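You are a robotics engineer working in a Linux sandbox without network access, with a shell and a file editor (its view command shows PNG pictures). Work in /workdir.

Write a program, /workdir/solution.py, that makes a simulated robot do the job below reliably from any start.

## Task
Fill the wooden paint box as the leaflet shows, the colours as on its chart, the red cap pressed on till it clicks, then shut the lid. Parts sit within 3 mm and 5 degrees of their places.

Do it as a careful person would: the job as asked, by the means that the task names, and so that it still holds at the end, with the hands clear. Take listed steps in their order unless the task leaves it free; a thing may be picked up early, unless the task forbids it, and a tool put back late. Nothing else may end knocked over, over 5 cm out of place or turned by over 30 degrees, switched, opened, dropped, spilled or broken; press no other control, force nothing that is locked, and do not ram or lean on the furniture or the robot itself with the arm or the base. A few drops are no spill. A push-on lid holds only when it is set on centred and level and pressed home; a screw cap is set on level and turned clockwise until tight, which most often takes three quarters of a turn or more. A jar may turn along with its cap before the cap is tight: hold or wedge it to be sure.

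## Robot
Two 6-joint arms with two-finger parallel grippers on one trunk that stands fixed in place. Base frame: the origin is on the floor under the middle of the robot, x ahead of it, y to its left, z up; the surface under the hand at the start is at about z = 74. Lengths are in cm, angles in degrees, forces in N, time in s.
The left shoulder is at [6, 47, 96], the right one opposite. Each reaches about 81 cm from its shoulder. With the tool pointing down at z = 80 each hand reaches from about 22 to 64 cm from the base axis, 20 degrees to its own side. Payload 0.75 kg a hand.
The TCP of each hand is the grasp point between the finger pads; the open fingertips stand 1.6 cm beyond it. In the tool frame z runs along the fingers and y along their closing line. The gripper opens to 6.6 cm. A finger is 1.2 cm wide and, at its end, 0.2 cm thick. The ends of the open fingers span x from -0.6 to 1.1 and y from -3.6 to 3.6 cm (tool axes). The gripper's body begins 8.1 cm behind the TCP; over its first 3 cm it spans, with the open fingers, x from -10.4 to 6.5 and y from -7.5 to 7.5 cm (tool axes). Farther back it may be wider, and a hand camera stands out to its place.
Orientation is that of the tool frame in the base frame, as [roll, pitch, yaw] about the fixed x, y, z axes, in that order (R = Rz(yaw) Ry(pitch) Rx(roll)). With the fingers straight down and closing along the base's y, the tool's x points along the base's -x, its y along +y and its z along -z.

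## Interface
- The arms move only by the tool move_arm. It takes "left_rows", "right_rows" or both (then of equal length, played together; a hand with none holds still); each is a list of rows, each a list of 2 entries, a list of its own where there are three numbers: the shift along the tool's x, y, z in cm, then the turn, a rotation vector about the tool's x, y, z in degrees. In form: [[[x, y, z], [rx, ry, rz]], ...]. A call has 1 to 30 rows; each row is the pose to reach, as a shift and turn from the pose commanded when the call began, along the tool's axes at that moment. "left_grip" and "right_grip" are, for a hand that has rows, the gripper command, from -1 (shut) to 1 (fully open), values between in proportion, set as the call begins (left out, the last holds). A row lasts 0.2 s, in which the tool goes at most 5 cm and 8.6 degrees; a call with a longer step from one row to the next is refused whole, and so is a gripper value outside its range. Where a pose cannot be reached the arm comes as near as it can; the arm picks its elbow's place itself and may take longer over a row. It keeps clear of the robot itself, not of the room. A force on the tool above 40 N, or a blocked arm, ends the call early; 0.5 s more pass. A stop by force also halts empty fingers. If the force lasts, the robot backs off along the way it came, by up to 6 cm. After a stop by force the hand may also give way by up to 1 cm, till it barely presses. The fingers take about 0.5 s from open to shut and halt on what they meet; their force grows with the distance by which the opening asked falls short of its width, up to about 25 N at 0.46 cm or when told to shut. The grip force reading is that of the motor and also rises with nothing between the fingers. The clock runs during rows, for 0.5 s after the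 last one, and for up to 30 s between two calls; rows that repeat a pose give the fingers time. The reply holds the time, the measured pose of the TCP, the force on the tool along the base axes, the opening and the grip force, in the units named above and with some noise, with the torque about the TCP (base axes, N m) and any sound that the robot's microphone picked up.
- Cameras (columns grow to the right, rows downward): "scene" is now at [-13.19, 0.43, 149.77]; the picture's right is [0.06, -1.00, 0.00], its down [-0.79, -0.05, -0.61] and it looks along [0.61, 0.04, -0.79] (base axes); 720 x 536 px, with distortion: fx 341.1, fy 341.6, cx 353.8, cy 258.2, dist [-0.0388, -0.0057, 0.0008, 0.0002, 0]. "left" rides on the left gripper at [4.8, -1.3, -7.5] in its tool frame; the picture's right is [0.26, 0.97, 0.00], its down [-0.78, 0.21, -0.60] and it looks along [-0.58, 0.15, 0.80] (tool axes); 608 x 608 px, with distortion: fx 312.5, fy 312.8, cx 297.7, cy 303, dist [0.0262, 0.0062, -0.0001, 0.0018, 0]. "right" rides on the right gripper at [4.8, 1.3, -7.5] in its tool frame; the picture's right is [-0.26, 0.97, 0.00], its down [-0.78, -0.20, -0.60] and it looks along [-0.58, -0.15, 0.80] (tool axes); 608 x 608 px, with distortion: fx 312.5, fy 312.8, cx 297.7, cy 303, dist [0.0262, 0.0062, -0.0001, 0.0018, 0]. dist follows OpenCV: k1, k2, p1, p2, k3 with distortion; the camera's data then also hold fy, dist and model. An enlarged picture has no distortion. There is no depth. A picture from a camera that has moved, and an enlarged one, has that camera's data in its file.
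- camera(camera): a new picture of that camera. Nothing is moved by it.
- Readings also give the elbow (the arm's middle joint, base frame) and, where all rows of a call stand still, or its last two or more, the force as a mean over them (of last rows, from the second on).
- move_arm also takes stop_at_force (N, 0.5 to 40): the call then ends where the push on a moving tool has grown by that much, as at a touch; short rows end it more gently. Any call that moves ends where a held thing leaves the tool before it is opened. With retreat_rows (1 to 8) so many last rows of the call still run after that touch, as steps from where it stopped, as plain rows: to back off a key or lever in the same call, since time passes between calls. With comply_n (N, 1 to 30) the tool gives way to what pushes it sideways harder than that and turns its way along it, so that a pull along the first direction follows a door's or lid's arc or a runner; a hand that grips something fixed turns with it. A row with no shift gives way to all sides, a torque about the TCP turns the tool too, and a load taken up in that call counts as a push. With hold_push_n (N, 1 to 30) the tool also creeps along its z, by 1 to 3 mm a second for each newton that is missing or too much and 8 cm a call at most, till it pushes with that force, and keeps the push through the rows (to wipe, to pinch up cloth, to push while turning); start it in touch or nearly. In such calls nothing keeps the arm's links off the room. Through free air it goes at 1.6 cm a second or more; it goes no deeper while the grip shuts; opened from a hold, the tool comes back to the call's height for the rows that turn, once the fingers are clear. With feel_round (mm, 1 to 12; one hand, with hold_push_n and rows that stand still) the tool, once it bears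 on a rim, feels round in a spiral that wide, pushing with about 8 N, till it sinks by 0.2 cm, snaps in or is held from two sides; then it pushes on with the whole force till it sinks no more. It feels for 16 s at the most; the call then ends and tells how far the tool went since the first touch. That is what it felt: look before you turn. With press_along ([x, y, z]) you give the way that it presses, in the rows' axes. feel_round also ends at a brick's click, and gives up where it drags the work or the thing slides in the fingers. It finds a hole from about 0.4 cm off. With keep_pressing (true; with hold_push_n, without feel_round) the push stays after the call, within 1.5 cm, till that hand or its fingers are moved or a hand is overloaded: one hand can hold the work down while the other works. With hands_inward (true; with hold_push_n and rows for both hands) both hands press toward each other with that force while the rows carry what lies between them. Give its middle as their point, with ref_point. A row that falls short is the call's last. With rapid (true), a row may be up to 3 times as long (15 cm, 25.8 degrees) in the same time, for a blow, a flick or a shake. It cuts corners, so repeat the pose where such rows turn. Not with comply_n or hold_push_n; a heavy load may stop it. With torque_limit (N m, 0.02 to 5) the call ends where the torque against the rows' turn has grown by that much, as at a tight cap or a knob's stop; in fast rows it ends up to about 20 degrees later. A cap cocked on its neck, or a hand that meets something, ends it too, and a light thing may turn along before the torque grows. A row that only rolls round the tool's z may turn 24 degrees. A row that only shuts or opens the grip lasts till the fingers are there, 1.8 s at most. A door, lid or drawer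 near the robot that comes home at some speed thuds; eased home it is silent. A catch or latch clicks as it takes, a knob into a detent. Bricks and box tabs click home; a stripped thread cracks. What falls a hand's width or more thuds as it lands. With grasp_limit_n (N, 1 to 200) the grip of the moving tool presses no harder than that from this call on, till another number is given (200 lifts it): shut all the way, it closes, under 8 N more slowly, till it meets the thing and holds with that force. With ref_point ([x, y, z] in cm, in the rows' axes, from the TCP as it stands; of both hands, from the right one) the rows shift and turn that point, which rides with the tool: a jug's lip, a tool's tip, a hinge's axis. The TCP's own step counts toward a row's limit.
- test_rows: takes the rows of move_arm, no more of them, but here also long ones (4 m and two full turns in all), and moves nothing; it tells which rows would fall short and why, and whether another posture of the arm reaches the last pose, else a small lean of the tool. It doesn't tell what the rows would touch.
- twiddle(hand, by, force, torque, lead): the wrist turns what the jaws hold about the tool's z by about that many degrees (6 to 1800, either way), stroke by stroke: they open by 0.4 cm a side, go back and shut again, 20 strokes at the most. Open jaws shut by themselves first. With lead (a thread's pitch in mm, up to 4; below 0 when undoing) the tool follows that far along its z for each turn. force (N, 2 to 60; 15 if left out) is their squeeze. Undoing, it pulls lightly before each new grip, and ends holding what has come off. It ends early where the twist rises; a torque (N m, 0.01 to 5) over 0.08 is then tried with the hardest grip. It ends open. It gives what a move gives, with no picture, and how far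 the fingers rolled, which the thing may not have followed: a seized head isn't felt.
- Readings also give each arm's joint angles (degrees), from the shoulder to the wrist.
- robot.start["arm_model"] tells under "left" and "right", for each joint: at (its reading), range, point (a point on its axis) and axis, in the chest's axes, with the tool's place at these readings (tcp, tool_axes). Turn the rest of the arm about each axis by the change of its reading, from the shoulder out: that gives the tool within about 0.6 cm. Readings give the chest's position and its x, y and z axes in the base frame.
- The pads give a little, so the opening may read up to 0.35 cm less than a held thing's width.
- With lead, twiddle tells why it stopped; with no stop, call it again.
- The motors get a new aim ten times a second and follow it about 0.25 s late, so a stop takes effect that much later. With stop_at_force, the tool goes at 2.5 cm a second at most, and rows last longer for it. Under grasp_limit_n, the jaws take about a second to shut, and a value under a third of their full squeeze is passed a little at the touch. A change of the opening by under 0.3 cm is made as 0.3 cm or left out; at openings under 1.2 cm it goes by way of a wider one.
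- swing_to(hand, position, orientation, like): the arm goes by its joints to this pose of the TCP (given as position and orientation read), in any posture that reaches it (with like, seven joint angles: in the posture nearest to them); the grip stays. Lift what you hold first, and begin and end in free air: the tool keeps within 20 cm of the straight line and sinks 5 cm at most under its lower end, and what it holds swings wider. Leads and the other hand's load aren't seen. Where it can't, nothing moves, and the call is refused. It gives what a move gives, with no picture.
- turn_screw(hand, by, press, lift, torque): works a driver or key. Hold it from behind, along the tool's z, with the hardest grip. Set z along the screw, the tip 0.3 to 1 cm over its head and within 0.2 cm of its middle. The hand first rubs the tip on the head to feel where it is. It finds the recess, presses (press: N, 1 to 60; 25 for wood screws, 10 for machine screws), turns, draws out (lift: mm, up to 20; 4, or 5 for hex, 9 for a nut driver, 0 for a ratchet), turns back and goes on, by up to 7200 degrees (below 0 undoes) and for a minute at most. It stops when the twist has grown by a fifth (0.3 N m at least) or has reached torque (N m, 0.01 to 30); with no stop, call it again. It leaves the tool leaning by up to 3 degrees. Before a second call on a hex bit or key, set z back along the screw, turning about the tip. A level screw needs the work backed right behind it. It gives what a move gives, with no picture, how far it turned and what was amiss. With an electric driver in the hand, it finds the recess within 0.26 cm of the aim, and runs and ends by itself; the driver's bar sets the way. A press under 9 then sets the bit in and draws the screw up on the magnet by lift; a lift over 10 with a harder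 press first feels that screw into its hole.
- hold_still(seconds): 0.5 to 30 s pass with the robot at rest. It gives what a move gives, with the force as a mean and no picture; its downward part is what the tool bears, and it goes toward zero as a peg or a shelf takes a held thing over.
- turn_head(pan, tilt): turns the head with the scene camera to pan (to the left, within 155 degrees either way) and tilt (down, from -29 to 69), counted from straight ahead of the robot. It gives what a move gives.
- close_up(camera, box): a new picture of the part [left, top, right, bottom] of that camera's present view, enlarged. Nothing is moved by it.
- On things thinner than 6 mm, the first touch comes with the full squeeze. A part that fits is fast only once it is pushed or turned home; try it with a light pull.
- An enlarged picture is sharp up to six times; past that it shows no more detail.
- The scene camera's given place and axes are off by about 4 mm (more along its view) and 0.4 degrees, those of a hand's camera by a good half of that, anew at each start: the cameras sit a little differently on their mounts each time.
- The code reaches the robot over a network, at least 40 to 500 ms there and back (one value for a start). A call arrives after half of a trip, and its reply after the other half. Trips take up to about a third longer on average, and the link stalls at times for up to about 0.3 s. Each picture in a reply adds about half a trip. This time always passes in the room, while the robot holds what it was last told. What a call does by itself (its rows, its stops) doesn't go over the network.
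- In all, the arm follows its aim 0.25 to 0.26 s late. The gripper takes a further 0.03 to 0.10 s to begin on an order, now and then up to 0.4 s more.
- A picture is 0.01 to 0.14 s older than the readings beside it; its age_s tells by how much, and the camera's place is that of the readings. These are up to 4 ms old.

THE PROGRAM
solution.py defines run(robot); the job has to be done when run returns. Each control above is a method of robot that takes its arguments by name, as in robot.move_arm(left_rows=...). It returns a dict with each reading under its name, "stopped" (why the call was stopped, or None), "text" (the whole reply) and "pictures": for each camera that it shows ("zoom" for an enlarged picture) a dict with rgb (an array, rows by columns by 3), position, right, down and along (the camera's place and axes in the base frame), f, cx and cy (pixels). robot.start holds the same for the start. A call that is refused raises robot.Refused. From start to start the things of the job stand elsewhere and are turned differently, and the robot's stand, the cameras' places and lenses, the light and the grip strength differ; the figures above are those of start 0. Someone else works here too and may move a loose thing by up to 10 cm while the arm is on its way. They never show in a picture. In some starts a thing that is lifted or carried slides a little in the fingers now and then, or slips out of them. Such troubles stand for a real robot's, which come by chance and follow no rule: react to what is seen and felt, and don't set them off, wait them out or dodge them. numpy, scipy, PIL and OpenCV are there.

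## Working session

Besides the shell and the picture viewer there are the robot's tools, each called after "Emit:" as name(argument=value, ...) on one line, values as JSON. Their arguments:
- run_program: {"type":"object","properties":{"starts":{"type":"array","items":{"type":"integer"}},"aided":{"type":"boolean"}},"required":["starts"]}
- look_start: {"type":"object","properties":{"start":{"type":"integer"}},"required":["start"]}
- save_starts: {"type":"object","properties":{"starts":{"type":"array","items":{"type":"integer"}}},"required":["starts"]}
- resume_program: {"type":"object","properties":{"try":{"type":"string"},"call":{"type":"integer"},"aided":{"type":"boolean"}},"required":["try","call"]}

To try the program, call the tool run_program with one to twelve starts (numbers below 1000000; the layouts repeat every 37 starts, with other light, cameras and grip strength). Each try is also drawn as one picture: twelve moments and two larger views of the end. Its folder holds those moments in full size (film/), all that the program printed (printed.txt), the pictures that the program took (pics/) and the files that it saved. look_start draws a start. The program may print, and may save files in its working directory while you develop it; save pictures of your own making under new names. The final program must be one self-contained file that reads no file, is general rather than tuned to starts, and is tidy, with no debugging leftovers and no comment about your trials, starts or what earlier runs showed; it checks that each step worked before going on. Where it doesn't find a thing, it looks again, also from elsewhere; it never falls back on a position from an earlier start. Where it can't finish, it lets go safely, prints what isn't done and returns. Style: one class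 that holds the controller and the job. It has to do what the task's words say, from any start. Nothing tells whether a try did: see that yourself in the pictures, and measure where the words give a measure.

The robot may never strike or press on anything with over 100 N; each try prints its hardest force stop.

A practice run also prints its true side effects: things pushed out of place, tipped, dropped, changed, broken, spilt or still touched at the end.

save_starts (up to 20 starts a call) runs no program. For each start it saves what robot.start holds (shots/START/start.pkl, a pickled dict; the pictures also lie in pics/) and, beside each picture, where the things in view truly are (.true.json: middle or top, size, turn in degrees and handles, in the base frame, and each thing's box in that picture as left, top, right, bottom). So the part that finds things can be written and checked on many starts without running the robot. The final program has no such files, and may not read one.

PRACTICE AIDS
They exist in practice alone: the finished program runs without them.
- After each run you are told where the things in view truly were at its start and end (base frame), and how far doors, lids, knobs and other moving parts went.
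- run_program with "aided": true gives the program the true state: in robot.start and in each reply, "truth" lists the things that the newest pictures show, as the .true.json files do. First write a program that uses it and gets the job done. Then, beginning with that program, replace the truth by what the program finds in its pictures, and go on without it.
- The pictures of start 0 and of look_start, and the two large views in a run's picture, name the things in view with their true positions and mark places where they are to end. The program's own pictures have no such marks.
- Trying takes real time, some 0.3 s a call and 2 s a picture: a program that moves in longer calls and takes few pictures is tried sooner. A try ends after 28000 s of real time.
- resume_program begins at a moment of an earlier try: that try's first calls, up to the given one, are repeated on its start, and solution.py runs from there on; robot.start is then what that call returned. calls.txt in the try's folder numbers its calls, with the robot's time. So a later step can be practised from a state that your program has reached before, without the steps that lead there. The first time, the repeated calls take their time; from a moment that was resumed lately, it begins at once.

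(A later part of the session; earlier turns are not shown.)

```bash
cd /workdir; cat src/60_job.py | sed -n 1,420p
```

```text
class PaintBoxJob:
    """The controller of both arms, and the job. A step that can't go on raises RuntimeError."""

    def __init__(self, robot):
        self.robot = robot
        self.state = dict(robot.start)
        self.random = np.random.default_rng(0)
        self.lenses = {camera: view_of(picture) for camera, picture in robot.start['pictures'].items()}
        self.arms = {hand: Record(errors=np.zeros(len(ERROR_SPREAD)), mount=np.eye(4), aim=None, trim=np.zeros(6),
                                  camera=inv(self.reading(hand)) @ self.lenses[hand].pose,
                                  synced=False, astir=False, load=None, grasp=None) for hand in HANDS}
        self.box = None
        self.home = None
        self.lid = LID_OPEN
        self.room = None
        self.poses = {}
        self.placed = []
        self.refuted = []
        self.setbacks = 0
        self.clicked = False

    # Readings and pictures.

    def call(self, control, **arguments):
        try:
            self.state.update(getattr(self.robot, control)(**arguments))
        except self.robot.Refused as refusal:
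            raise RuntimeError(f'{control} was refused: {refusal}') from None
        self.clicked |= any(sound in self.state['text'].partition('heard')[2] for sound in ('click', 'snap'))
        return self.state

    def reading(self, hand):
        axes = Rotation.from_euler('xyz', self.state[f'{hand}_orientation'], degrees=True)
        return pose(self.state[f'{hand}_position'], axes.as_matrix())

    def angles(self, hand, T=None):
        """The joint readings now, or those at which the tool truly has the pose T."""
        return backward(hand, self.reading(hand)) if T is None else true_angles(hand, self.arms[hand].errors, T)

    def tool(self, hand):
        """Where the tool truly is."""
        return true_pose(hand, self.arms[hand].errors, self.angles(hand))

    def opening(self, hand):
        return self.state[f'{hand}_width']

    def lens(self, hand, tool):
        """A hand's camera as it stands with the tool at this pose."""
        arm = self.arms[hand]
        return Record(**{**vars(self.lenses[hand]), 'pose': tool @ arm.mount @ arm.camera})

    def look(self, camera, points=None):
        """A new picture with the camera's true pose, enlarged on the points if some are given."""
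        if camera in HANDS and self.arms[camera].astir:
            self.call('hold_still', seconds=2.0 if self.angles(camera)[2] < STRETCHED else 0.5)
            self.arms[camera].astir = False
        if points is None:
            view = view_of(self.call('camera', camera=camera)['pictures'][camera])
        else:
            lens = self.lens(camera, self.tool(camera)) if camera in HANDS else self.lenses[camera]
            size = np.array(lens.image.shape[1::-1])
            uv = np.clip(pixels(lens, points), 0, size)
            half = size / 2 * np.clip((np.ptp(uv, axis=0) / size).max(), 1 / 6, 0.99)
            middle = np.clip((uv.min(0) + uv.max(0)) / 2, half, size - half)
            box = [int(edge) for edge in np.r_[middle - half, middle + half]]
            view = view_of(self.call('close_up', camera=camera, box=box)['pictures']['zoom'])
        if camera in HANDS:
            arm = self.arms[camera]
            view.angles = backward(camera, view.pose @ inv(arm.camera))
            view.tool = true_pose(camera, arm.errors, view.angles)
            view.pose = view.tool @ arm.mount @ arm.camera
            view.hidden = mask_of(view, finger_shapes(view.tool, self.opening(camera)))
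        return view

    # Moving.

    def sync(self, hand):
        """Makes the commanded pose a known one; the hand is in free air."""
        arm, q = self.arms[hand], self.angles(hand)
        arm.aim = forward(hand, q - droop(q)[0])
        self.call('swing_to', hand=hand, position=arm.aim[:3, 3].tolist(), like=list(self.state[f'{hand}_joint angles']),
                  orientation=Rotation.from_matrix(arm.aim[:3, :3]).as_euler('xyz', degrees=True).tolist())
        arm.synced = True

    def send(self, hand, aims, opening=None, **options):
        """Plays commanded poses; tells why the arm stopped early, if it did."""
        arm = self.arms[hand]
        arm.astir = True
        rows = [T for A, B in zip([arm.aim] + aims, aims) for T in between(A, B, 4.8, 8.2)]
        if opening is not None:
            options[f'{hand}_grip'] = float(np.clip(2 * opening / FULL_OPENING - 1, -1, 1))
        for first in range(0, len(rows), 30):
            steps = [inv(arm.aim) @ T for T in rows[first:first + 30]]
            options[f'{hand}_rows'] = [[T[:3, 3].tolist(), rotvec(T).tolist()] for T in steps]
            stopped = self.call('move_arm', **options)['stopped']
            arm.synced &= 'out of reach' not in self.state['text']
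            if stopped:
                arm.aim, arm.synced = self.reading(hand), False
                break
            arm.aim = rows[first:first + 30][-1]
        if arm.load and self.opening(hand) < 0.5 * min(PARTS[arm.load].size):
            name, arm.load = arm.load, None
            self.poses[name] = self.tool(hand) @ inv(arm.grasp)
            raise RuntimeError(f'the {name} slipped out of the fingers')
        return stopped

    def play(self, hand, poses, pushes=None, **options):
        """Takes the true tool through the poses, allowing for the joints' droop and friction."""
        arm, q = self.arms[hand], self.angles(hand)
        sense, aims = np.zeros(6), []
        for i, T in enumerate(poses):
            goal = self.angles(hand, T)
            if pushes is not None:
                goal = goal + give(hand, goal, pushes[i])
            sense = np.where(np.abs(goal - q) > 0.04, np.clip((goal - q) / 0.15, -1, 1), sense)
            sag, band = droop(goal)
            aims.append(forward(hand, goal - sag + sense * band + arm.trim))
            q = goal
        return self.send(hand, aims, **options)

    def move(self, hand, T, step=2.5, **options):
        """Goes straight to a pose."""
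        return self.play(hand, between(self.tool(hand), T, step, 2.2 * step), **options)

    def settle(self, hand, T, within=0.12, tries=4):
        """Brings the fingertips to a pose in free air by the readings; tells how far off they are."""
        arm = self.arms[hand]
        for attempt in range(tries + 1):
            error = inv(T) @ self.tool(hand)
            off = max(norm(carry(error, TIP) - TIP), 0.12 * norm(rotvec(error)))
            if off < within or attempt == tries or self.move(hand, T):
                return off
            arm.trim += np.clip(0.5 * (self.angles(hand, T) - self.angles(hand)), -0.3, 0.3)

    def grip(self, hand, opening, **options):
        """Opens or shuts the fingers where the hand is."""
        self.send(hand, [self.arms[hand].aim] * 3, opening, **options)
        return self.opening(hand)

    def part_blocks(self, *but):
        """The loose parts and those in the box, as blocks."""
        poses = {**self.poses, **{name: self.box @ seat_of(name) for name in self.placed}}
        return [(T, PARTS[name].size) for name, T in poses.items() if name not in but]

    def obstacles(self, *but):
        """The plinth, the box's deck and lid and the parts, as blocks."""
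        blocks = [plinth()] + self.part_blocks(*but)
        if self.box is not None:
            blocks += lid_walls(self.box, self.lid) + box_blocks(self.box)[:1] * ('deck' not in but)
        return blocks

    def outline(self, hand):
        """Points on the gripper and on what it holds, in the tool frame."""
        arm = self.arms[hand]
        points = list(gripper_points(self.opening(hand)))
        if arm.load:
            points.append(carry(inv(arm.grasp), hull_points(PARTS[arm.load].size)))
        return np.vstack(points)

    def free_run(self, hand, path, points, blocks, margin, start=None, spare=1.0):
        """How many of these poses the arm can pass smoothly, with the points clear of the blocks."""
        last = start
        for done, T in enumerate(path):
            q = self.angles(hand, T)
            if (slack(q) < spare or last is not None and np.abs(q - last).max() > 40
                    or gap(np.vstack([carry(T, points), forearm_points(hand, q)]), blocks) < margin):
                return done
            last = q
        return len(path)

    def route(self, hand, goal, floor):
        """A free way up, across with nothing lower than the floor, and down to the goal."""
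        start, points, blocks = self.tool(hand), self.outline(hand), self.obstacles(self.arms[hand].load)
        margin = 0.7 if self.arms[hand].errors.any() else 2.5
        near_start, near_goal = (min(margin, gap(carry(T, points), blocks) - 0.15) for T in (start, goal))
        spare = min(0.0, slack(self.angles(hand)) - 0.5)
        middle = (start[:2, 3] + goal[:2, 3]) / 2
        vias = [None] + list(middle + self.random.uniform((-22, -18), (8, 18), (40, 2)))

        def length(option):
            rise, via, spin = option
            spots = np.array([start[:2, 3]] + [via] * (via is not None) + [goal[:2, 3]])
            over_floor = self.arms[hand].load is not None and via is not None and via[0] < self.room.front + 4
            return norm(np.diff(spots, axis=0)).sum() + 5 * rise + 0.01 * abs(spin) + 100 * over_floor

        options = [(rise, via, spin) for rise in (0, 1, 3, 8, 14, 20) for via in vias for spin in (0, 360, -360)]
        for rise, via, spin in sorted(options, key=length):
            a, b = (drawn_in(hand, raised(T, max(0, floor + rise - carry(T, points)[:, 2].min()))) for T in (start, goal))
            path = [start]
            for leg, room in ((between(start, a), near_start),
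                              ([drawn_in(hand, T) for T in sweep(a, b, via, spin)], min(near_start, near_goal)),
                              (between(b, goal), near_goal)):
                if self.free_run(hand, leg, points, blocks, room, self.angles(hand, path[-1]), spare) < len(leg):
                    break
                path += leg
            else:
                return path[1:]
        raise RuntimeError(f'the {hand} arm has no free way')

    def travel(self, hand, goal, floor=TABLE + 5, **options):
        """Goes to a pose by a free way."""
        arm = self.arms[hand]
        if not arm.synced:
            self.sync(hand)
        arm.trim[:] = 0
        stopped = self.play(hand, self.route(hand, goal, floor), **options)
        if stopped:
            raise RuntimeError(f'the {hand} arm was stopped on its way: {stopped}')
        if not arm.synced:
            self.sync(hand)

    def park(self, hand):
        """Takes an arm out of the scene camera's view and out of the other arm's way."""
        goal = pose((27, -SENSE[hand] * 58, 101), leaning(180, -10))
        if norm(self.tool(hand)[:3, 3] - goal[:3, 3]) > 4:
            self.travel(hand, goal, TABLE + 8)

    # Finding the box, and by it the arms' errors.

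    def deck_model(self, step=0.25):
        """The edge model of the box's lower half with the parts that are in it."""
        def edges(eye):
            found = [deck_edges(eye, self.placed, step)]
            for name in self.placed:
                own = moved(seat_of(name), PARTS[name].edges(eye - seat_of(name)[:3, 3]))
                found.append(own[own[:, 2] > 0.1][::int(step / 0.05)])
            found = np.vstack(found)
            for name in self.placed:
                found = found[~behind(found[:, :3], eye, seat_of(name), PARTS[name].size, -0.15)]
            return found

        return edges

    def shift_box(self, box):
        """Notes that the box has a new pose, and with it the loose parts that lie on it."""
        self.poses = {name: box @ inv(self.box) @ T if self.over_box(T) else T for name, T in self.poses.items()}
        self.box = box

    def find_box(self):
        """Finds the box in the scene camera's view, with both arms out of the way."""
        for hand in HANDS:
            self.park(hand)
        for area in ((25, 70, -24, 20), (20, 75, -50, 0), (20, 75, 0, 50)):
            view = self.look('scene', np.array([(x, y, DECK) for x in area[:2] for y in np.add(area[2:], (-8, 8))]))
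            guesses = search(view, self.deck_model(0.7), area, DECK, np.arange(0, 360, 3), 4)
            fits = [fit(view, guess.pose, self.deck_model(), freedom(np.eye(4), (0.3, 0.3, 0), (0, 0, 2)))
                    for guess in guesses]
            best = max(fits, key=lambda found: found.count)
            if best.met > 0.45:
                return self.shift_box(best.pose)
        raise RuntimeError('the box is not to be seen')

    def viewpoints(self, hand, points, tries):
        """Tool poses above the lid's height, those from which most of the points show first."""
        options, body = [], np.vstack(gripper_points(FULL_OPENING))
        middle = np.r_[points.mean(0)[:2], DECK]
        for _ in range(tries):
            x, y, z, azimuth, lean, roll = self.random.uniform((-20, -20, 21, 0, -15, -20), (10, 20, 26, 360, 40, 20))
            T = pose(middle + (x, y, z), leaning(azimuth, lean) @ turn(X, roll))
            q = self.angles(hand, T)
            if slack(q) < 4 or abs(q[3]) > 70 or carry(T, body)[:, 2].min() < DECK + 18:
                continue
            lens = self.lens(hand, T)
            uv = pixels(lens, points)
            free = inside(lens, uv, 30) & ((uv[:, 1] < 210) | (np.abs(uv[:, 0] - 304) < 90))
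            free &= ~behind(points, lens.pose[:3, 3], *box_blocks(self.box)[1], 0.5)
            options.append(Record(pose=T, hand=hand, share=free.mean(), posture=q * (2, 1, 1, 1.5, 1.5, 0.7),
                                  distance=norm(lens.pose[:3, 3] - middle)))
        return sorted(options, key=lambda option: option.distance / 200 - option.share)

    def tour(self, hand, count):
        """Tool poses from which the deck shows, as unlike each other as may be."""
        options = self.viewpoints(hand, carry(self.box, deck_edges(20 * Z, step=1.5)[:, :3]), 4000)
        options = options[:max(4 * count, len(options) // 5)]
        chosen = options[:1]
        while len(chosen) < min(count, len(options)):
            chosen.append(max(options, key=lambda option: min(norm(option.posture - other.posture) for other in chosen)))
        return [option.pose for option in sorted(chosen, key=lambda option: option.posture[5])]

    def calibrate(self, hand):
        """Learns how the camera sits by the fingers, and the arm's errors by views of the box."""
        arm = self.arms[hand]
        for _ in range(3):
            box, sightings, mounts = self.box, [], []
            for T in self.tour(hand, 7):
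                self.travel(hand, T, DECK + 18, opening=FULL_OPENING)
                view = self.look(hand)
                found = fit(view, box, self.deck_model(), freedom(inv(box) @ view.tool, 0.6, 3.5))
                if found.met > 0.6:
                    sightings.append((view.angles, inv(view.pose) @ found.pose))
                view.pose, view.hidden = arm.camera, 0 * view.hidden
                fingers = fit(view, np.eye(4), finger_edges, freedom(arm.camera, (0.17, 0.17, 0.25), 0.25))
                if fingers.met > 0.7:
                    mounts.append(np.r_[fingers.pose[:3, 3], rotvec(fingers.pose)])
            self.find_box()
            if len(sightings) < 5 or not mounts or shift_between(box, self.box) > 0.5:
                continue
            middle = np.median(mounts, 0)
            mount = inv(pose(middle[:3], turn(middle[3:])))

            def misses(errors):
                poses = [inv(box) @ true_pose(hand, errors, q) @ mount @ arm.camera @ seen for q, seen in sightings]
                return np.array([np.r_[T[:3, 3] / 0.08, rotvec(T) / 0.2] for T in poses])

            errors = least_squares(lambda e: np.r_[misses(e).ravel(), e / ERROR_SPREAD], arm.errors,
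                                   loss='soft_l1', f_scale=2).x
            if (np.abs(misses(errors)).max(1) < 3).sum() >= 5:
                arm.errors, arm.mount = errors, mount
                return
        raise RuntimeError(f'the {hand} arm could not be calibrated')

    def sight_box(self, hand, view=None):
        """Corrects the box's pose from a hand's camera; tells whether the box was where it should be."""
        view = view or self.look(hand)
        near, whole = carry(inv(self.box) @ view.tool, TIP) * (1, 1, 0), self.deck_model(0.15)

        def model(eye):
            edges = whole(eye)
            return edges[norm(edges[:, :3] - near) < 10]

        tries = [(self.box, freedom(pose(near), (off, off, 0.2), (0.3, 0.3, 3.5 * off))) for off in (0.3, 0.6)]
        best = best_fit(view, model, tries, 0.85, 2.0)
        self.note('box', 'box', view, best, self.box)
        if best.met < 0.6 or best.count < 60:
            return False
        self.box = best.pose
        return True

    def require_box(self, hand, view, T, size):
        """Corrects the box's pose from a picture with a part before it, or else from a wider one."""
        for wider in (False, True):
            view = self.look(hand) if wider else Record(**vars(view))
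            view.hidden = np.maximum(view.hidden, mask_of(view, [carry(T, hull_points(size))]))
            if self.sight_box(hand, view):
                return
        raise RuntimeError('the box is not where it was')

    # Bringing the box within both arms' reach.

    def survey_room(self):
        """Finds the table's free stretch round the box: its front edge, its right and left limits."""
        view, scale = self.look('scene'), 3
        x, y = self.box[:2, 3]
        points, image, _ = plan_view(view, (15, x + 14, y - 32, y + 32), TABLE, scale)
        flat_points, eye = points.reshape(-1, 3), view.pose[:3, 3]
        hidden = np.any([behind(flat_points, eye, *block, 1.2) for block in box_blocks(self.box)], 0)
        hidden = hidden.reshape(points.shape[:2])
        hue = np.log(cv2.medianBlur(image, 5) + 8)
        hue -= hue.mean(2, keepdims=True)
        beside = cv2.dilate(hidden.astype(np.uint8), np.ones((5 * scale,) * 2)).astype(bool) & ~hidden
        colours = hue[beside][::5]
        mat = colours[(norm(colours[:, None] - colours[::5]) < 0.08).sum(1).argmax()]
        share = hue @ mat / (mat @ mat)
        free = (share > 0.5) & (norm(hue - share[..., None] * mat) < 0.6 * norm(mat))
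        xs, ys = points[:, 0, 0], points[0, :, 1]
        rows = (free | hidden)[:, np.abs(ys - y) < 10].mean(1) > 0.6
        front = xs[np.convolve(rows, np.ones(2 * scale), 'valid').argmax()]
        within = (xs > front + 3) & (xs < front + 30)
        taken = (~free & ~hidden)[within].mean(0) > 0.12
        right, left = ys[taken & (ys < y - 6)].max(initial=y - 25), ys[taken & (ys > y + 6)].min(initial=y + 25)
        self.room = Record(front=front, right=right, left=left)

    def in_room(self, x, y, yaw):
        """The box's pose nearest to this one that stands well on the table and clear of everything."""
        base, lid = (carry(T, hull_points(size)) for T, size in box_blocks(flat(0, 0, DECK, yaw)))
        points = np.vstack([base, lid])
        sides = points[points[:, 2] < DECK + 0.5, 1]
        low, high = self.room.right + 1 - sides.min(), self.room.left - 1 - sides.max()
        weight = (base.mean(0) + lid.mean(0)) / 2
        x = max(x, self.room.front + 9 - min(weight[0], 0), PLINTH_FRONT + 2 - points[points[:, 2] < PLINTH_TOP, 0].min())
        return flat(x, np.clip(y, low, high) if low < high else (low + high) / 2, DECK, yaw)

    def trouble_at(self, place, urgent):
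        """How hard the rest of the job, and above all the urgent part, would be with the box at a place."""
        trial = copy(self)
        trial.box, trial.home, trial.poses, trial.placed = place, place, dict(self.poses), list(self.placed)
        ease = trial.lid_stroke(place, LID_OPEN).ease
        trouble = 20 * np.exp(-ease / 5) + 300 * (ease < 0.5) + 0.01 * abs(wrap(yaw_of(place) - yaw_of(self.box)))
        for name in sorted((name for name in ORDER if name in self.poses), key=lambda name: name != urgent):
            trouble += min(trial.plan(name).cost, 35) ** 2 / (2 if name == urgent else 15)
            trial.placed.append(name)
            del trial.poses[name]
        self.note('goal', 'box', place[:2, 3].round(1), round(yaw_of(place)), round(ease, 1), round(trouble, 1))
        return trouble

    def best_place(self, urgent=None):
        """The pose of the box, open toward the paints, in which the parts, the pockets and the lid are best reached."""
        places = []
        for yaw, y in product((-95, -110, -125), np.linspace(self.room.right, self.room.left, 3)):
            place = self.in_room(39.5, y, yaw)
            places += [place] * all(shift_between(place, other) > 2 for other in places)
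        return min(places, key=lambda place: self.trouble_at(place, urgent))

    def box_path(self, overhang):
        """The poses through which the box slides home; it turns where it hangs little over the table's edge."""
        here = flat(*self.box[:2, 3], DECK, yaw_of(self.box))
        spin = wrap(yaw_of(self.home) - yaw_of(here))
        yaws = yaw_of(here) + np.linspace(0, spin, int(abs(spin) / 5) + 2)
        extent = max(np.abs(turn(Z, yaw)[0, :2]) @ (BOX_LENGTH / 2, BOX_WIDTH / 2) for yaw in yaws)
        x = max(min(self.room.front + extent - overhang, here[0, 3]), self.home[0, 3])
        path = [here]
        for T in [self.in_room(x, self.home[1, 3], yaw) for yaw in yaws] + [self.home]:
            path += between(path[-1], T, 1.5)
        return path[1:]

    def best_stroke(self, path):
        """The hand and the hold that take the box farthest along the path."""
        best, lid = None, box_blocks(np.eye(4))[1:]
        filling = [(seat_of(name), PARTS[name].size) for name in self.placed]
        for (x, y), azimuths, span in pinches():
            points = np.vstack(gripper_points(span + 1.6))
            for azimuth, lean, hand in product(azimuths, (-15, 0, 10, 20, 30, 38), HANDS):
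                hold = tips_at((x, y, 0.45 * np.sin(np.radians(abs(lean))) - 0.6), leaning(azimuth, lean))
                if (gap(carry(hold, points), lid) < 1.0 or gap(carry(hold, points), filling) < 0.1
                        or slack(self.angles(hand, raised(self.box @ hold, 4))) < 1):
                    continue
                done, last = -1, None
                for box in [self.box] + path:
                    if not self.free_run(hand, [box @ hold], points, [plinth(), box_blocks(box)[1]], 1.0, last):
                        break
```

```bash
cd /workdir; cat src/60_job.py | sed -n 420,770p
```

```text
                        break
                    done, last = done + 1, self.angles(hand, box @ hold)
                merit = done - 0.2 * np.hypot(x, y - 3) - 0.04 * abs(lean - 10)
                if done > 0 and (best is None or merit > best.merit):
                    best = Record(merit=merit, hand=hand, hold=hold, span=span, path=path[:done])
        if best is None:
            raise RuntimeError('the box is out of reach')
        return best

    def slide_box(self, stroke):
        """Takes hold of the box and slides it along a stroke."""
        hand, hold, arm = stroke.hand, stroke.hold, self.arms[stroke.hand]
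        planned = self.box
        self.travel(hand, raised(self.box @ hold, 3.5), opening=min(stroke.span + 1.8, FULL_OPENING))
        if not self.sight_box(hand) or shift_between(planned, self.box) > 1.5:
            return
        self.settle(hand, raised(self.box @ hold, 1.0), 0.2)
        self.move(hand, self.box @ hold, 0.5)
        self.settle(hand, self.box @ hold, 0.15, 2)
        self.note('stroke', hand, hold[:3, 3], carry(hold, TIP), stroke.span, len(stroke.path))
        if abs(self.grip(hand, 0, grasp_limit_n=200) - stroke.span) < 0.5:
            hold, done = raised(inv(self.box) @ self.tool(hand), 0.15), 0
            for _ in range(len(stroke.path)):
                lag = shift_between(self.tool(hand), stroke.path[max(done - 1, 0)] @ hold)
                if done == len(stroke.path) and lag < 0.8:
                    break
                onward = stroke.path[done:done + 2] if lag < 3 else []
                done += len(onward)
                poses = [box @ hold for box in onward or stroke.path[done - 1:done]]
                stopped = self.play(hand, poses)
                self.note('slide', hand, done, 'lag %.1f' % lag, self.angles(hand, poses[-1]) - self.angles(hand), arm.trim, self.opening(hand), self.state[hand + '_contact_force'], show(inv(poses[-1]) @ self.tool(hand)))
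                if stopped or abs(self.opening(hand) - stroke.span) > 0.6:
                    break
                behind_by = self.angles(hand, poses[-1]) - self.angles(hand)
                arm.trim = np.clip(arm.trim + 0.5 * behind_by, -MOST_TRIM, MOST_TRIM)
        arm.trim[:] = 0
        self.shift_box(self.tool(hand) @ inv(hold))
        self.move(hand, self.tool(hand))
        self.grip(hand, stroke.span + 1.2)
        self.move(hand, drawn_in(hand, raised(self.tool(hand), 3)), 1)

    def fetch_box(self, play):
        """Slides the box home, where both arms can work in it, unless it is there but for some play."""
        for attempt in range(ATTEMPTS):
            off = inv(self.home) @ self.box
            if max(norm(off[:2, 3]), abs(yaw_of(off)) / 4) < play + 0.2 * attempt:
                return
            try:
                self.slide_box(self.best_stroke(self.box_path(2.5 + 0.7 * attempt)))
            except RuntimeError as setback:
                print(f'Trying again: {setback}.')
                self.free_hands()
            self.find_box()
            self.note('got', 'box', show(self.box), show(self.home))

    # Finding the parts.

    def assign(self, tiles, names, tumbled, decoys):
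        """Notes where parts lie: those that stand upright and show plainly, or any that may be made out."""
        pans = [name for name in names if name in COLOURS]
        for group in [pans] * bool(pans) + [[name] for name in reversed(names) if name not in pans]:
            part = ANY_PAN if len(group) > 1 else PARTS[group[0]]
            rests = attitudes(part) + askew(part) if tumbled else [np.eye(4)]
            least = 0.45 if len(rests) > 1 else 0.35 if tumbled else 0.68
            taken = self.part_blocks(*group) + decoys
            found = [seen for rest in rests for seen in sightings(tiles, part, rest, len(group) + 3, taken)]
            options = [(seen.merit - 2 * discord(seen.view, PARTS[name], seen.pose), name, seen)
                       for name, seen in product(group, found)]
            self.note('merit', group, options)
            chosen = {}
            for merit, name, seen in sorted(options, key=lambda option: -option[0]):
                if merit > least and name not in chosen and all(norm(seen.spot - spot) > 2 for spot in chosen.values()):
                    chosen[name] = seen.spot
                    self.poses[name] = self.grounded(seen.pose, seen.view.pose[:3, 3])

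    def spot(self, tiles, wanted, decoys=(), tumbled=True):
        """Finds the wanted parts in tiles, and tells whether it found all.

        The other pans are found anew, so that none is taken for another.
        """
        pans = [name for name in COLOURS if name in self.poses and name not in wanted and set(wanted) & set(COLOURS)]
        self.assign(tiles, wanted + pans, False, list(decoys))
        if tumbled:
            self.assign(tiles, [name for name in wanted if name not in self.poses], True, list(decoys))
        return all(name in self.poses for name in wanted)

    def over_box(self, T):
        return (np.abs(carry(inv(self.box), T[:3, 3])[:2]) < (BOX_LENGTH / 2, BOX_WIDTH / 2)).all()

    def grounded(self, T, eye):
        """A pose as it is seen from the eye, brought up along the line of sight if it lies on the box."""
        sight = eye - T[:3, 3]
        lifted = pose(sight * (BOX_HEIGHT - 0.8) / sight[2]) @ T
        return lifted if self.over_box(lifted) else T

    def part_model(self, name, T):
        """The edge model of a part that lies at T, without what the deck hides of it."""
        def edges(eye):
            found = PARTS[name].edges(eye)
            points, eye = (carry(inv(self.box) @ T, p) for p in (found[:, :3], eye))
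            passing = (points + (eye - points) * (points[:, 2:] / (points[:, 2:] - eye[2])))[:, :2]
            x, y, length, width = POCKETS.get(name, POCKETS['pot'])
            through = (np.abs(passing - (x, y)) < (length / 2 - 0.05, width / 2 - 0.05)).all(1)
            return found[(points[:, 2] > 0.1) | through & (PARTS[name].period == 360)]

        return edges if self.over_box(T) else PARTS[name].edges

    def cells(self, size):
        """Splits the mat into cells (front, back, right, left) of at most this size."""
        room = self.room
        xs, ys = (np.linspace(low, high, int((high - low) / size) + 2)
                  for low, high in ((room.front - 3, room.front + 35), (room.right - 35, room.left + 32)))
        return [(*x, *y) for x, y in product(zip(xs, xs[1:]), zip(ys, ys[1:]))]

    def tile(self, camera, cell):
        """A picture of a cell, with what the lid hides marked in it."""
        view = self.look(camera, np.array(list(product(np.add(cell[:2], (-3, 3)), np.add(cell[2:], (-3, 3)), [DECK]))))
        lid, size = box_blocks(self.box)[1]
        view.hidden = np.maximum(view.hidden, mask_of(view, [carry(lid, hull_points(size))]))
        return view, cell

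    def survey(self, names, decoys=()):
        """Looks for parts all over the mat with the scene camera; tells whether it found all."""
        for hand in HANDS:
            self.park(hand)
        return self.spot([self.tile('scene', cell) for cell in self.cells(27)], names, decoys)

    def overlook(self, points):
        """Takes the hand that gets the best view of the points over them, and gives that hand, if any."""
        options = [option for hand in HANDS for option in self.viewpoints(hand, points, 600)[:1]]
        best = max(options, key=lambda option: option.share, default=None)
        if best is None or best.share < 0.3:
            return None
        self.park(HANDS[best.hand == 'left'])
        self.travel(best.hand, best.pose, TABLE + 8, opening=FULL_OPENING)
        return best.hand

    def scout(self, name, cell, decoys):
        """Looks for a part in a cell with a hand's camera; tells whether it found it."""
        hand = self.overlook(np.array(list(product(np.linspace(*cell[:2], 4), np.linspace(*cell[2:], 4), [DECK]))))
        return hand is not None and self.spot([self.tile(hand, cell)], [name], decoys)

    def locate(self, name):
        """Looks for a part again: round where it was, all over the mat, and cell by cell from the hands."""
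        x, y = self.poses.pop(name, self.box)[:2, 3]
        decoys = [(T, (1, 1, 3)) for other, T in self.refuted if other == name]
        cells = sorted(self.cells(13), key=lambda cell: np.hypot(np.mean(cell[:2]) - x, np.mean(cell[2:]) - y))
        return (self.spot([self.tile('scene', (x - 13, x + 13, y - 13, y + 13))], [name], decoys, tumbled=False)
                or self.scout(name, (x - 6, x + 6, y - 6, y + 6), decoys[:-1])
                or len(decoys) < 4 and self.survey([name], decoys)
                or any(self.scout(name, cell, decoys) for cell in cells))

    def look_at(self, hand, T, size, margin):
        """A hand camera's picture, enlarged on a block and a margin round it."""
        return self.look(hand, carry(raised(T, -margin / 2), hull_points(np.add(size, (2 * margin, 2 * margin, margin)))))

    def sight_part(self, hand, name, off):
        """Corrects a loose part's pose from a hand's camera; tells whether it lies about where it should."""
        part, guess = PARTS[name], self.poses[name]
        view = self.look_at(hand, guess, part.size, 0.6 + 2.5 * off)
        sight = unit(self.lenses['scene'].pose[:3, 3] - guess[:3, 3])
        tries = [(pose(shift * sight) @ guess, leeway(part, (0.7 * off, 0.7 * off, 0.5 * off), 1, 8 * off))
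                 for shift in (0, off, -off)] + [(guess, leeway(part, 1.3 * off, 20 * off, 12 * off))]
        found = best_fit(view, self.part_model(name, guess), tries, 0.8)
        again = fit(view, found.pose, self.part_model(name, found.pose), leeway(part, 0.4 * off, 20 * off, 6 * off))
        found = again if again.met > found.met + 0.04 else found
        self.note('sight', name, view, found, guess)
        if (found.met < 0.5 or found.count < 30 or discord(view, part, found.pose) > 0.3
                or shift_between(guess, found.pose, 0) > 4 * off + 0.3):
            return False
        self.poses[name] = found.pose
        return True

    def note(self, *what):
        pass

    # Choosing how to take hold.

    def strain(self, hand, poses, points, blocks):
        """What speaks against these tool poses: joints near their ends, things near the gripper."""
        cost = 0.0
        for T in poses:
            q = self.angles(hand, T)
            if slack(q) < 2:
                return np.inf
            fingers, body = (carry(T, part) for part in points)
            wide = min(gap(np.vstack([body, forearm_points(hand, q)]), blocks), body[:, 2].min() - TABLE - 1)
            close = min(gap(fingers, blocks), fingers[:, 2].min() - TABLE)
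            if wide < 0.3 or close < -0.15:
                return np.inf
            cost = max(cost, 6 * np.exp(-slack(q) / 8) + 4 * max(0, 1.3 - wide) + np.interp(close, (-0.15, 0.2, 0.35), (22, 1.8, 0)))
        return cost

    def surroundings(self, name, T):
        """What the fingers must keep off round a part that lies at T, as blocks."""
        lowest = carry(T, hull_points(PARTS[name].size))[:, 2].min()
        ground = flat(*T[:2, 3], min(lowest, BOARD) - 5.1), (8, 8, 5)
        return self.obstacles(name) + [ground]

    def hold_costs(self, name, T=None):
        """The cost of each hold (hand, azimuth, lean) on a part that lies at T, or that goes into the box."""
        part, blocks = PARTS[name], [] if T is None else self.surroundings(name, T)
        costs = np.full((2, len(part.azimuths), len(LEANS)), np.inf)
        for (i, hand), (j, azimuth), (k, lean) in product(*map(enumerate, (HANDS, part.azimuths, LEANS))):
            grasp = grasp_of(part, azimuth, lean)
            tool = (self.box @ seat_of(name) if T is None else T) @ grasp
            if tool[2, 2] > -0.68 or abs(tool[2, 1]) > 0.55 or slack(self.angles(hand, raised(tool, 4))) < 0:
                continue
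            if T is None:
                costs[i, j, k] = self.corners(hand, name, grasp)[0][0]
            else:
                costs[i, j, k] = self.strain(hand, [tool], gripper_points(width_in(part, grasp) + 0.9), blocks)
            costs[i, j, k] += (lean / 25) ** 2 / 2 + 6 * (1 + tool[2, 2])
        return costs

    def corners(self, hand, name, grasp):
        """The costs of taking a part into its place in this grasp, each with the corner that goes first."""
        points = gripper_points(width_in(PARTS[name], grasp) + 0.3)
        blocks = self.obstacles(name, 'deck', 'pot' if name == 'cap' else name)
        drift = self.box[:3, :3].T @ (self.box[:3, 3] - self.home[:3, 3])
        stages = (-0.3, PARTS[name].bite, 1), (0, depth_of(name) - 0.1, 1), (0.05, depth_of(name) - 0.1, 0.2)
        options = []
        for corner in product((1, -1), (1,) if PARTS[name].period == 360 else (1, -1)):
            poses = [self.box @ entry(name, corner, *stage) @ grasp for stage in stages]
            options.append((self.strain(hand, poses, points, blocks) + 0.15 * way_of(name, corner) @ drift, corner))
        return sorted(options)

    def resting_places(self, name, count):
        """Poses where a part may be put down on its way: astride the brush's slot, and some on the bare mat."""
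        part, room, shape = PARTS[name], self.room, hull_points(PARTS[name].size)
        rests = attitudes(part) if tilt_of(self.poses[name]) > 60 else [np.eye(4)]
        on_deck = [self.box @ flat(x, -5.3, 0) @ rest for x, rest in product((-10, 0), rests)
                   if np.ptp(carry(rest, shape)[:, 1]) > 3]
        on_mat = []
        for _ in range(40 * count):
            x, y, yaw = self.random.uniform((room.front + 2, room.right, 0), (room.front + 30, room.left, 360))
            place = flat(x, y, TABLE, yaw) @ rests[len(on_mat) % len(rests)]
            points = carry(place, shape)
            if (len(on_mat) < count and gap(points, self.obstacles(name)) > 2.5 and points[:, 0].min() > room.front
                    and room.right + 1.5 < points[:, 1].min() and points[:, 1].max() < room.left - 1.5):
                on_mat.append(place)
        return on_mat + [place for place in on_deck if gap(carry(place, shape), self.part_blocks(name)) > 0.3]

    def plan(self, name):
        """The hand and grasp for a part, and where to put it down first if no grasp takes it well into the box."""
        part = PARTS[name]
        step = 360 // len(part.azimuths)

        def link(here, there):
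            costs = np.array([np.roll(here, -yaw // step, 1) + there for yaw in range(0, 360, part.period)])
            return costs.min(), np.unravel_index(costs.argmin(), costs.shape)

        start, T = min(((self.hold_costs(name, T), T) for T in rolls_of(part, self.poses[name])), key=lambda option: option[0].min())
        end = 1.3 * self.hold_costs(name)
        start = start + self.random.uniform(0, 2 * max(self.setbacks - 1, 0), start.shape[:2] + (1,))
        cost, choice, place = *link(start, end), None
        for count, bearable in ((0, 4), (30, 12)):
            if cost > start.min() + bearable:
                places = self.resting_places(name, count)
                tables = [self.hold_costs(name, place) for place in places]
                last = [link(table, end)[0] for table in tables]
                for table, spot, direct in zip(tables, places, last):
                    onward = min([direct] + [link(table, other)[0] + DETOUR + rest for other, rest in zip(tables, last)])
                    first, how = link(start, table)
                    if first + DETOUR + onward < cost:
                        cost, choice, place = first + DETOUR + onward, how, spot
        turned, hand, azimuth, lean = choice
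        self.poses[name] = T @ flat(0, 0, 0, turned * part.period)
        return Record(hand=HANDS[hand], grasp=grasp_of(part, part.azimuths[azimuth], LEANS[lean]), place=place, cost=cost)

    # Taking a part and putting it in.

    def approach(self, name):
        """Brings a hand over a part and measures the part from there; gives the plan that fits it."""
        for _ in range(3):
            plan = self.plan(name)
            if plan.cost > 20:
                self.home = self.best_place(name)
                self.fetch_box(1.0)
                plan = self.plan(name)
            self.note('plan', name, plan)
            if plan.cost == np.inf:
                raise RuntimeError(f'no hold was found for the {name}')
            hand, points = plan.hand, gripper_points(width_in(PARTS[name], plan.grasp) + 0.9)
            self.park(HANDS[hand == 'left'])
            self.travel(hand, raised(self.poses[name] @ plan.grasp, 4), TABLE + 4, opening=FULL_OPENING)
            if not self.sight_part(hand, name, 0.5):
                self.refuted.append((name, flat(*carry(self.poses[name], PARTS[name].size[2] / 2 * Z)[:2], TABLE)))
                raise RuntimeError(f'the {name} is not where it was')
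            fingers = carry(self.poses[name] @ plan.grasp, points[0])
            for other, T in list(self.poses.items()):
                if other != name and gap(fingers, [(T, PARTS[other].size)]) < 0.9:
                    self.sight_part(hand, other, 0.4)
            if self.strain(hand, [self.poses[name] @ plan.grasp], points, self.surroundings(name, self.poses[name])) < 8:
                break
        return plan

    def take(self, name, hand, grasp):
        """Picks a part up from close above it."""
        part, arm, blocks = PARTS[name], self.arms[hand], self.surroundings(name, self.poses[name])
        width = width_in(part, grasp)
        opening = max(width + np.array([0.9, 1.2, 1.6]), key=lambda opening: min(
            (opening - width) / 2, gap(carry(self.poses[name] @ grasp, gripper_points(opening)[0]), blocks)))
        self.move(hand, raised(self.poses[name] @ grasp, 1.6), opening=opening)
        if not self.sight_part(hand, name, 0.15):
            raise RuntimeError(f'the {name} has moved')
        goal = self.poses[name] @ grasp
        self.settle(hand, raised(goal, 1.0), 0.2, 2)
        self.move(hand, goal, 0.5)
        if self.settle(hand, goal, 0.15, 3) > 0.4:
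            raise RuntimeError(f'the fingers did not get round the {name}')
        held = inv(self.tool(hand)) @ self.poses[name]
        self.note('grip', name, inv(goal) @ self.tool(hand))
        if not 0.6 * width < self.grip(hand, 0, grasp_limit_n=part.force) < width + 0.3:
            self.grip(hand, opening)
            raise RuntimeError(f'the {name} was not gripped')
        if part.period != 30:
            held = about(TIP, turn(np.degrees(np.cross(held[:3, :3] @ grasp[:3, 1], Y)))) @ held
        arm.load, arm.grasp = name, inv(pose(-carry(held, part.pinch * Z)[1] * Y) @ held)
        self.move(hand, drawn_in(hand, raised(self.tool(hand), 3)), 1.0)

    def sight_load(self, hand, view):
        """Measures how the held part sits in the fingers; tells whether it was seen there."""
        arm, part = self.arms[hand], PARTS[self.arms[hand].load]
        guess = view.tool @ inv(arm.grasp)
        found = fit(view, guess, part.edges, leeway(part, 0.08, 2, 1))
        if found.met < 0.7:
            slid = fit(view, guess, part.edges, leeway(part, 0.3, 8, 4))
            found = slid if slid.met > found.met + 0.08 else found
        self.note('load', arm.load, view, found, guess)
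        if found.met > 0.4:
            arm.grasp = inv(found.pose) @ view.tool
        return found.met > 0.4

    def sight_pocket(self, hand):
        """Measures the held part and the box round its place in one picture."""
        arm = self.arms[hand]
        size = PARTS[arm.load].size
        view = self.look_at(hand, self.box @ seat_of(arm.load), size, 3.5)
        if not self.sight_load(hand, view):
            raise RuntimeError(f'the {arm.load} does not sit in the fingers as it should')
        self.require_box(hand, view, view.tool @ inv(arm.grasp), size)

    def let_go(self, hand, play):
        """Opens the fingers a little, with no push left on them, and lifts the hand off."""
        arm = self.arms[hand]
        name, self.poses[arm.load], arm.load = arm.load, self.tool(hand) @ inv(arm.grasp), None
        arm.trim[:] = 0
        self.move(hand, self.tool(hand))
        self.grip(hand, width_in(PARTS[name], arm.grasp) + 2 * play)
        self.move(hand, raised(self.tool(hand), 1.2), 0.4)
```

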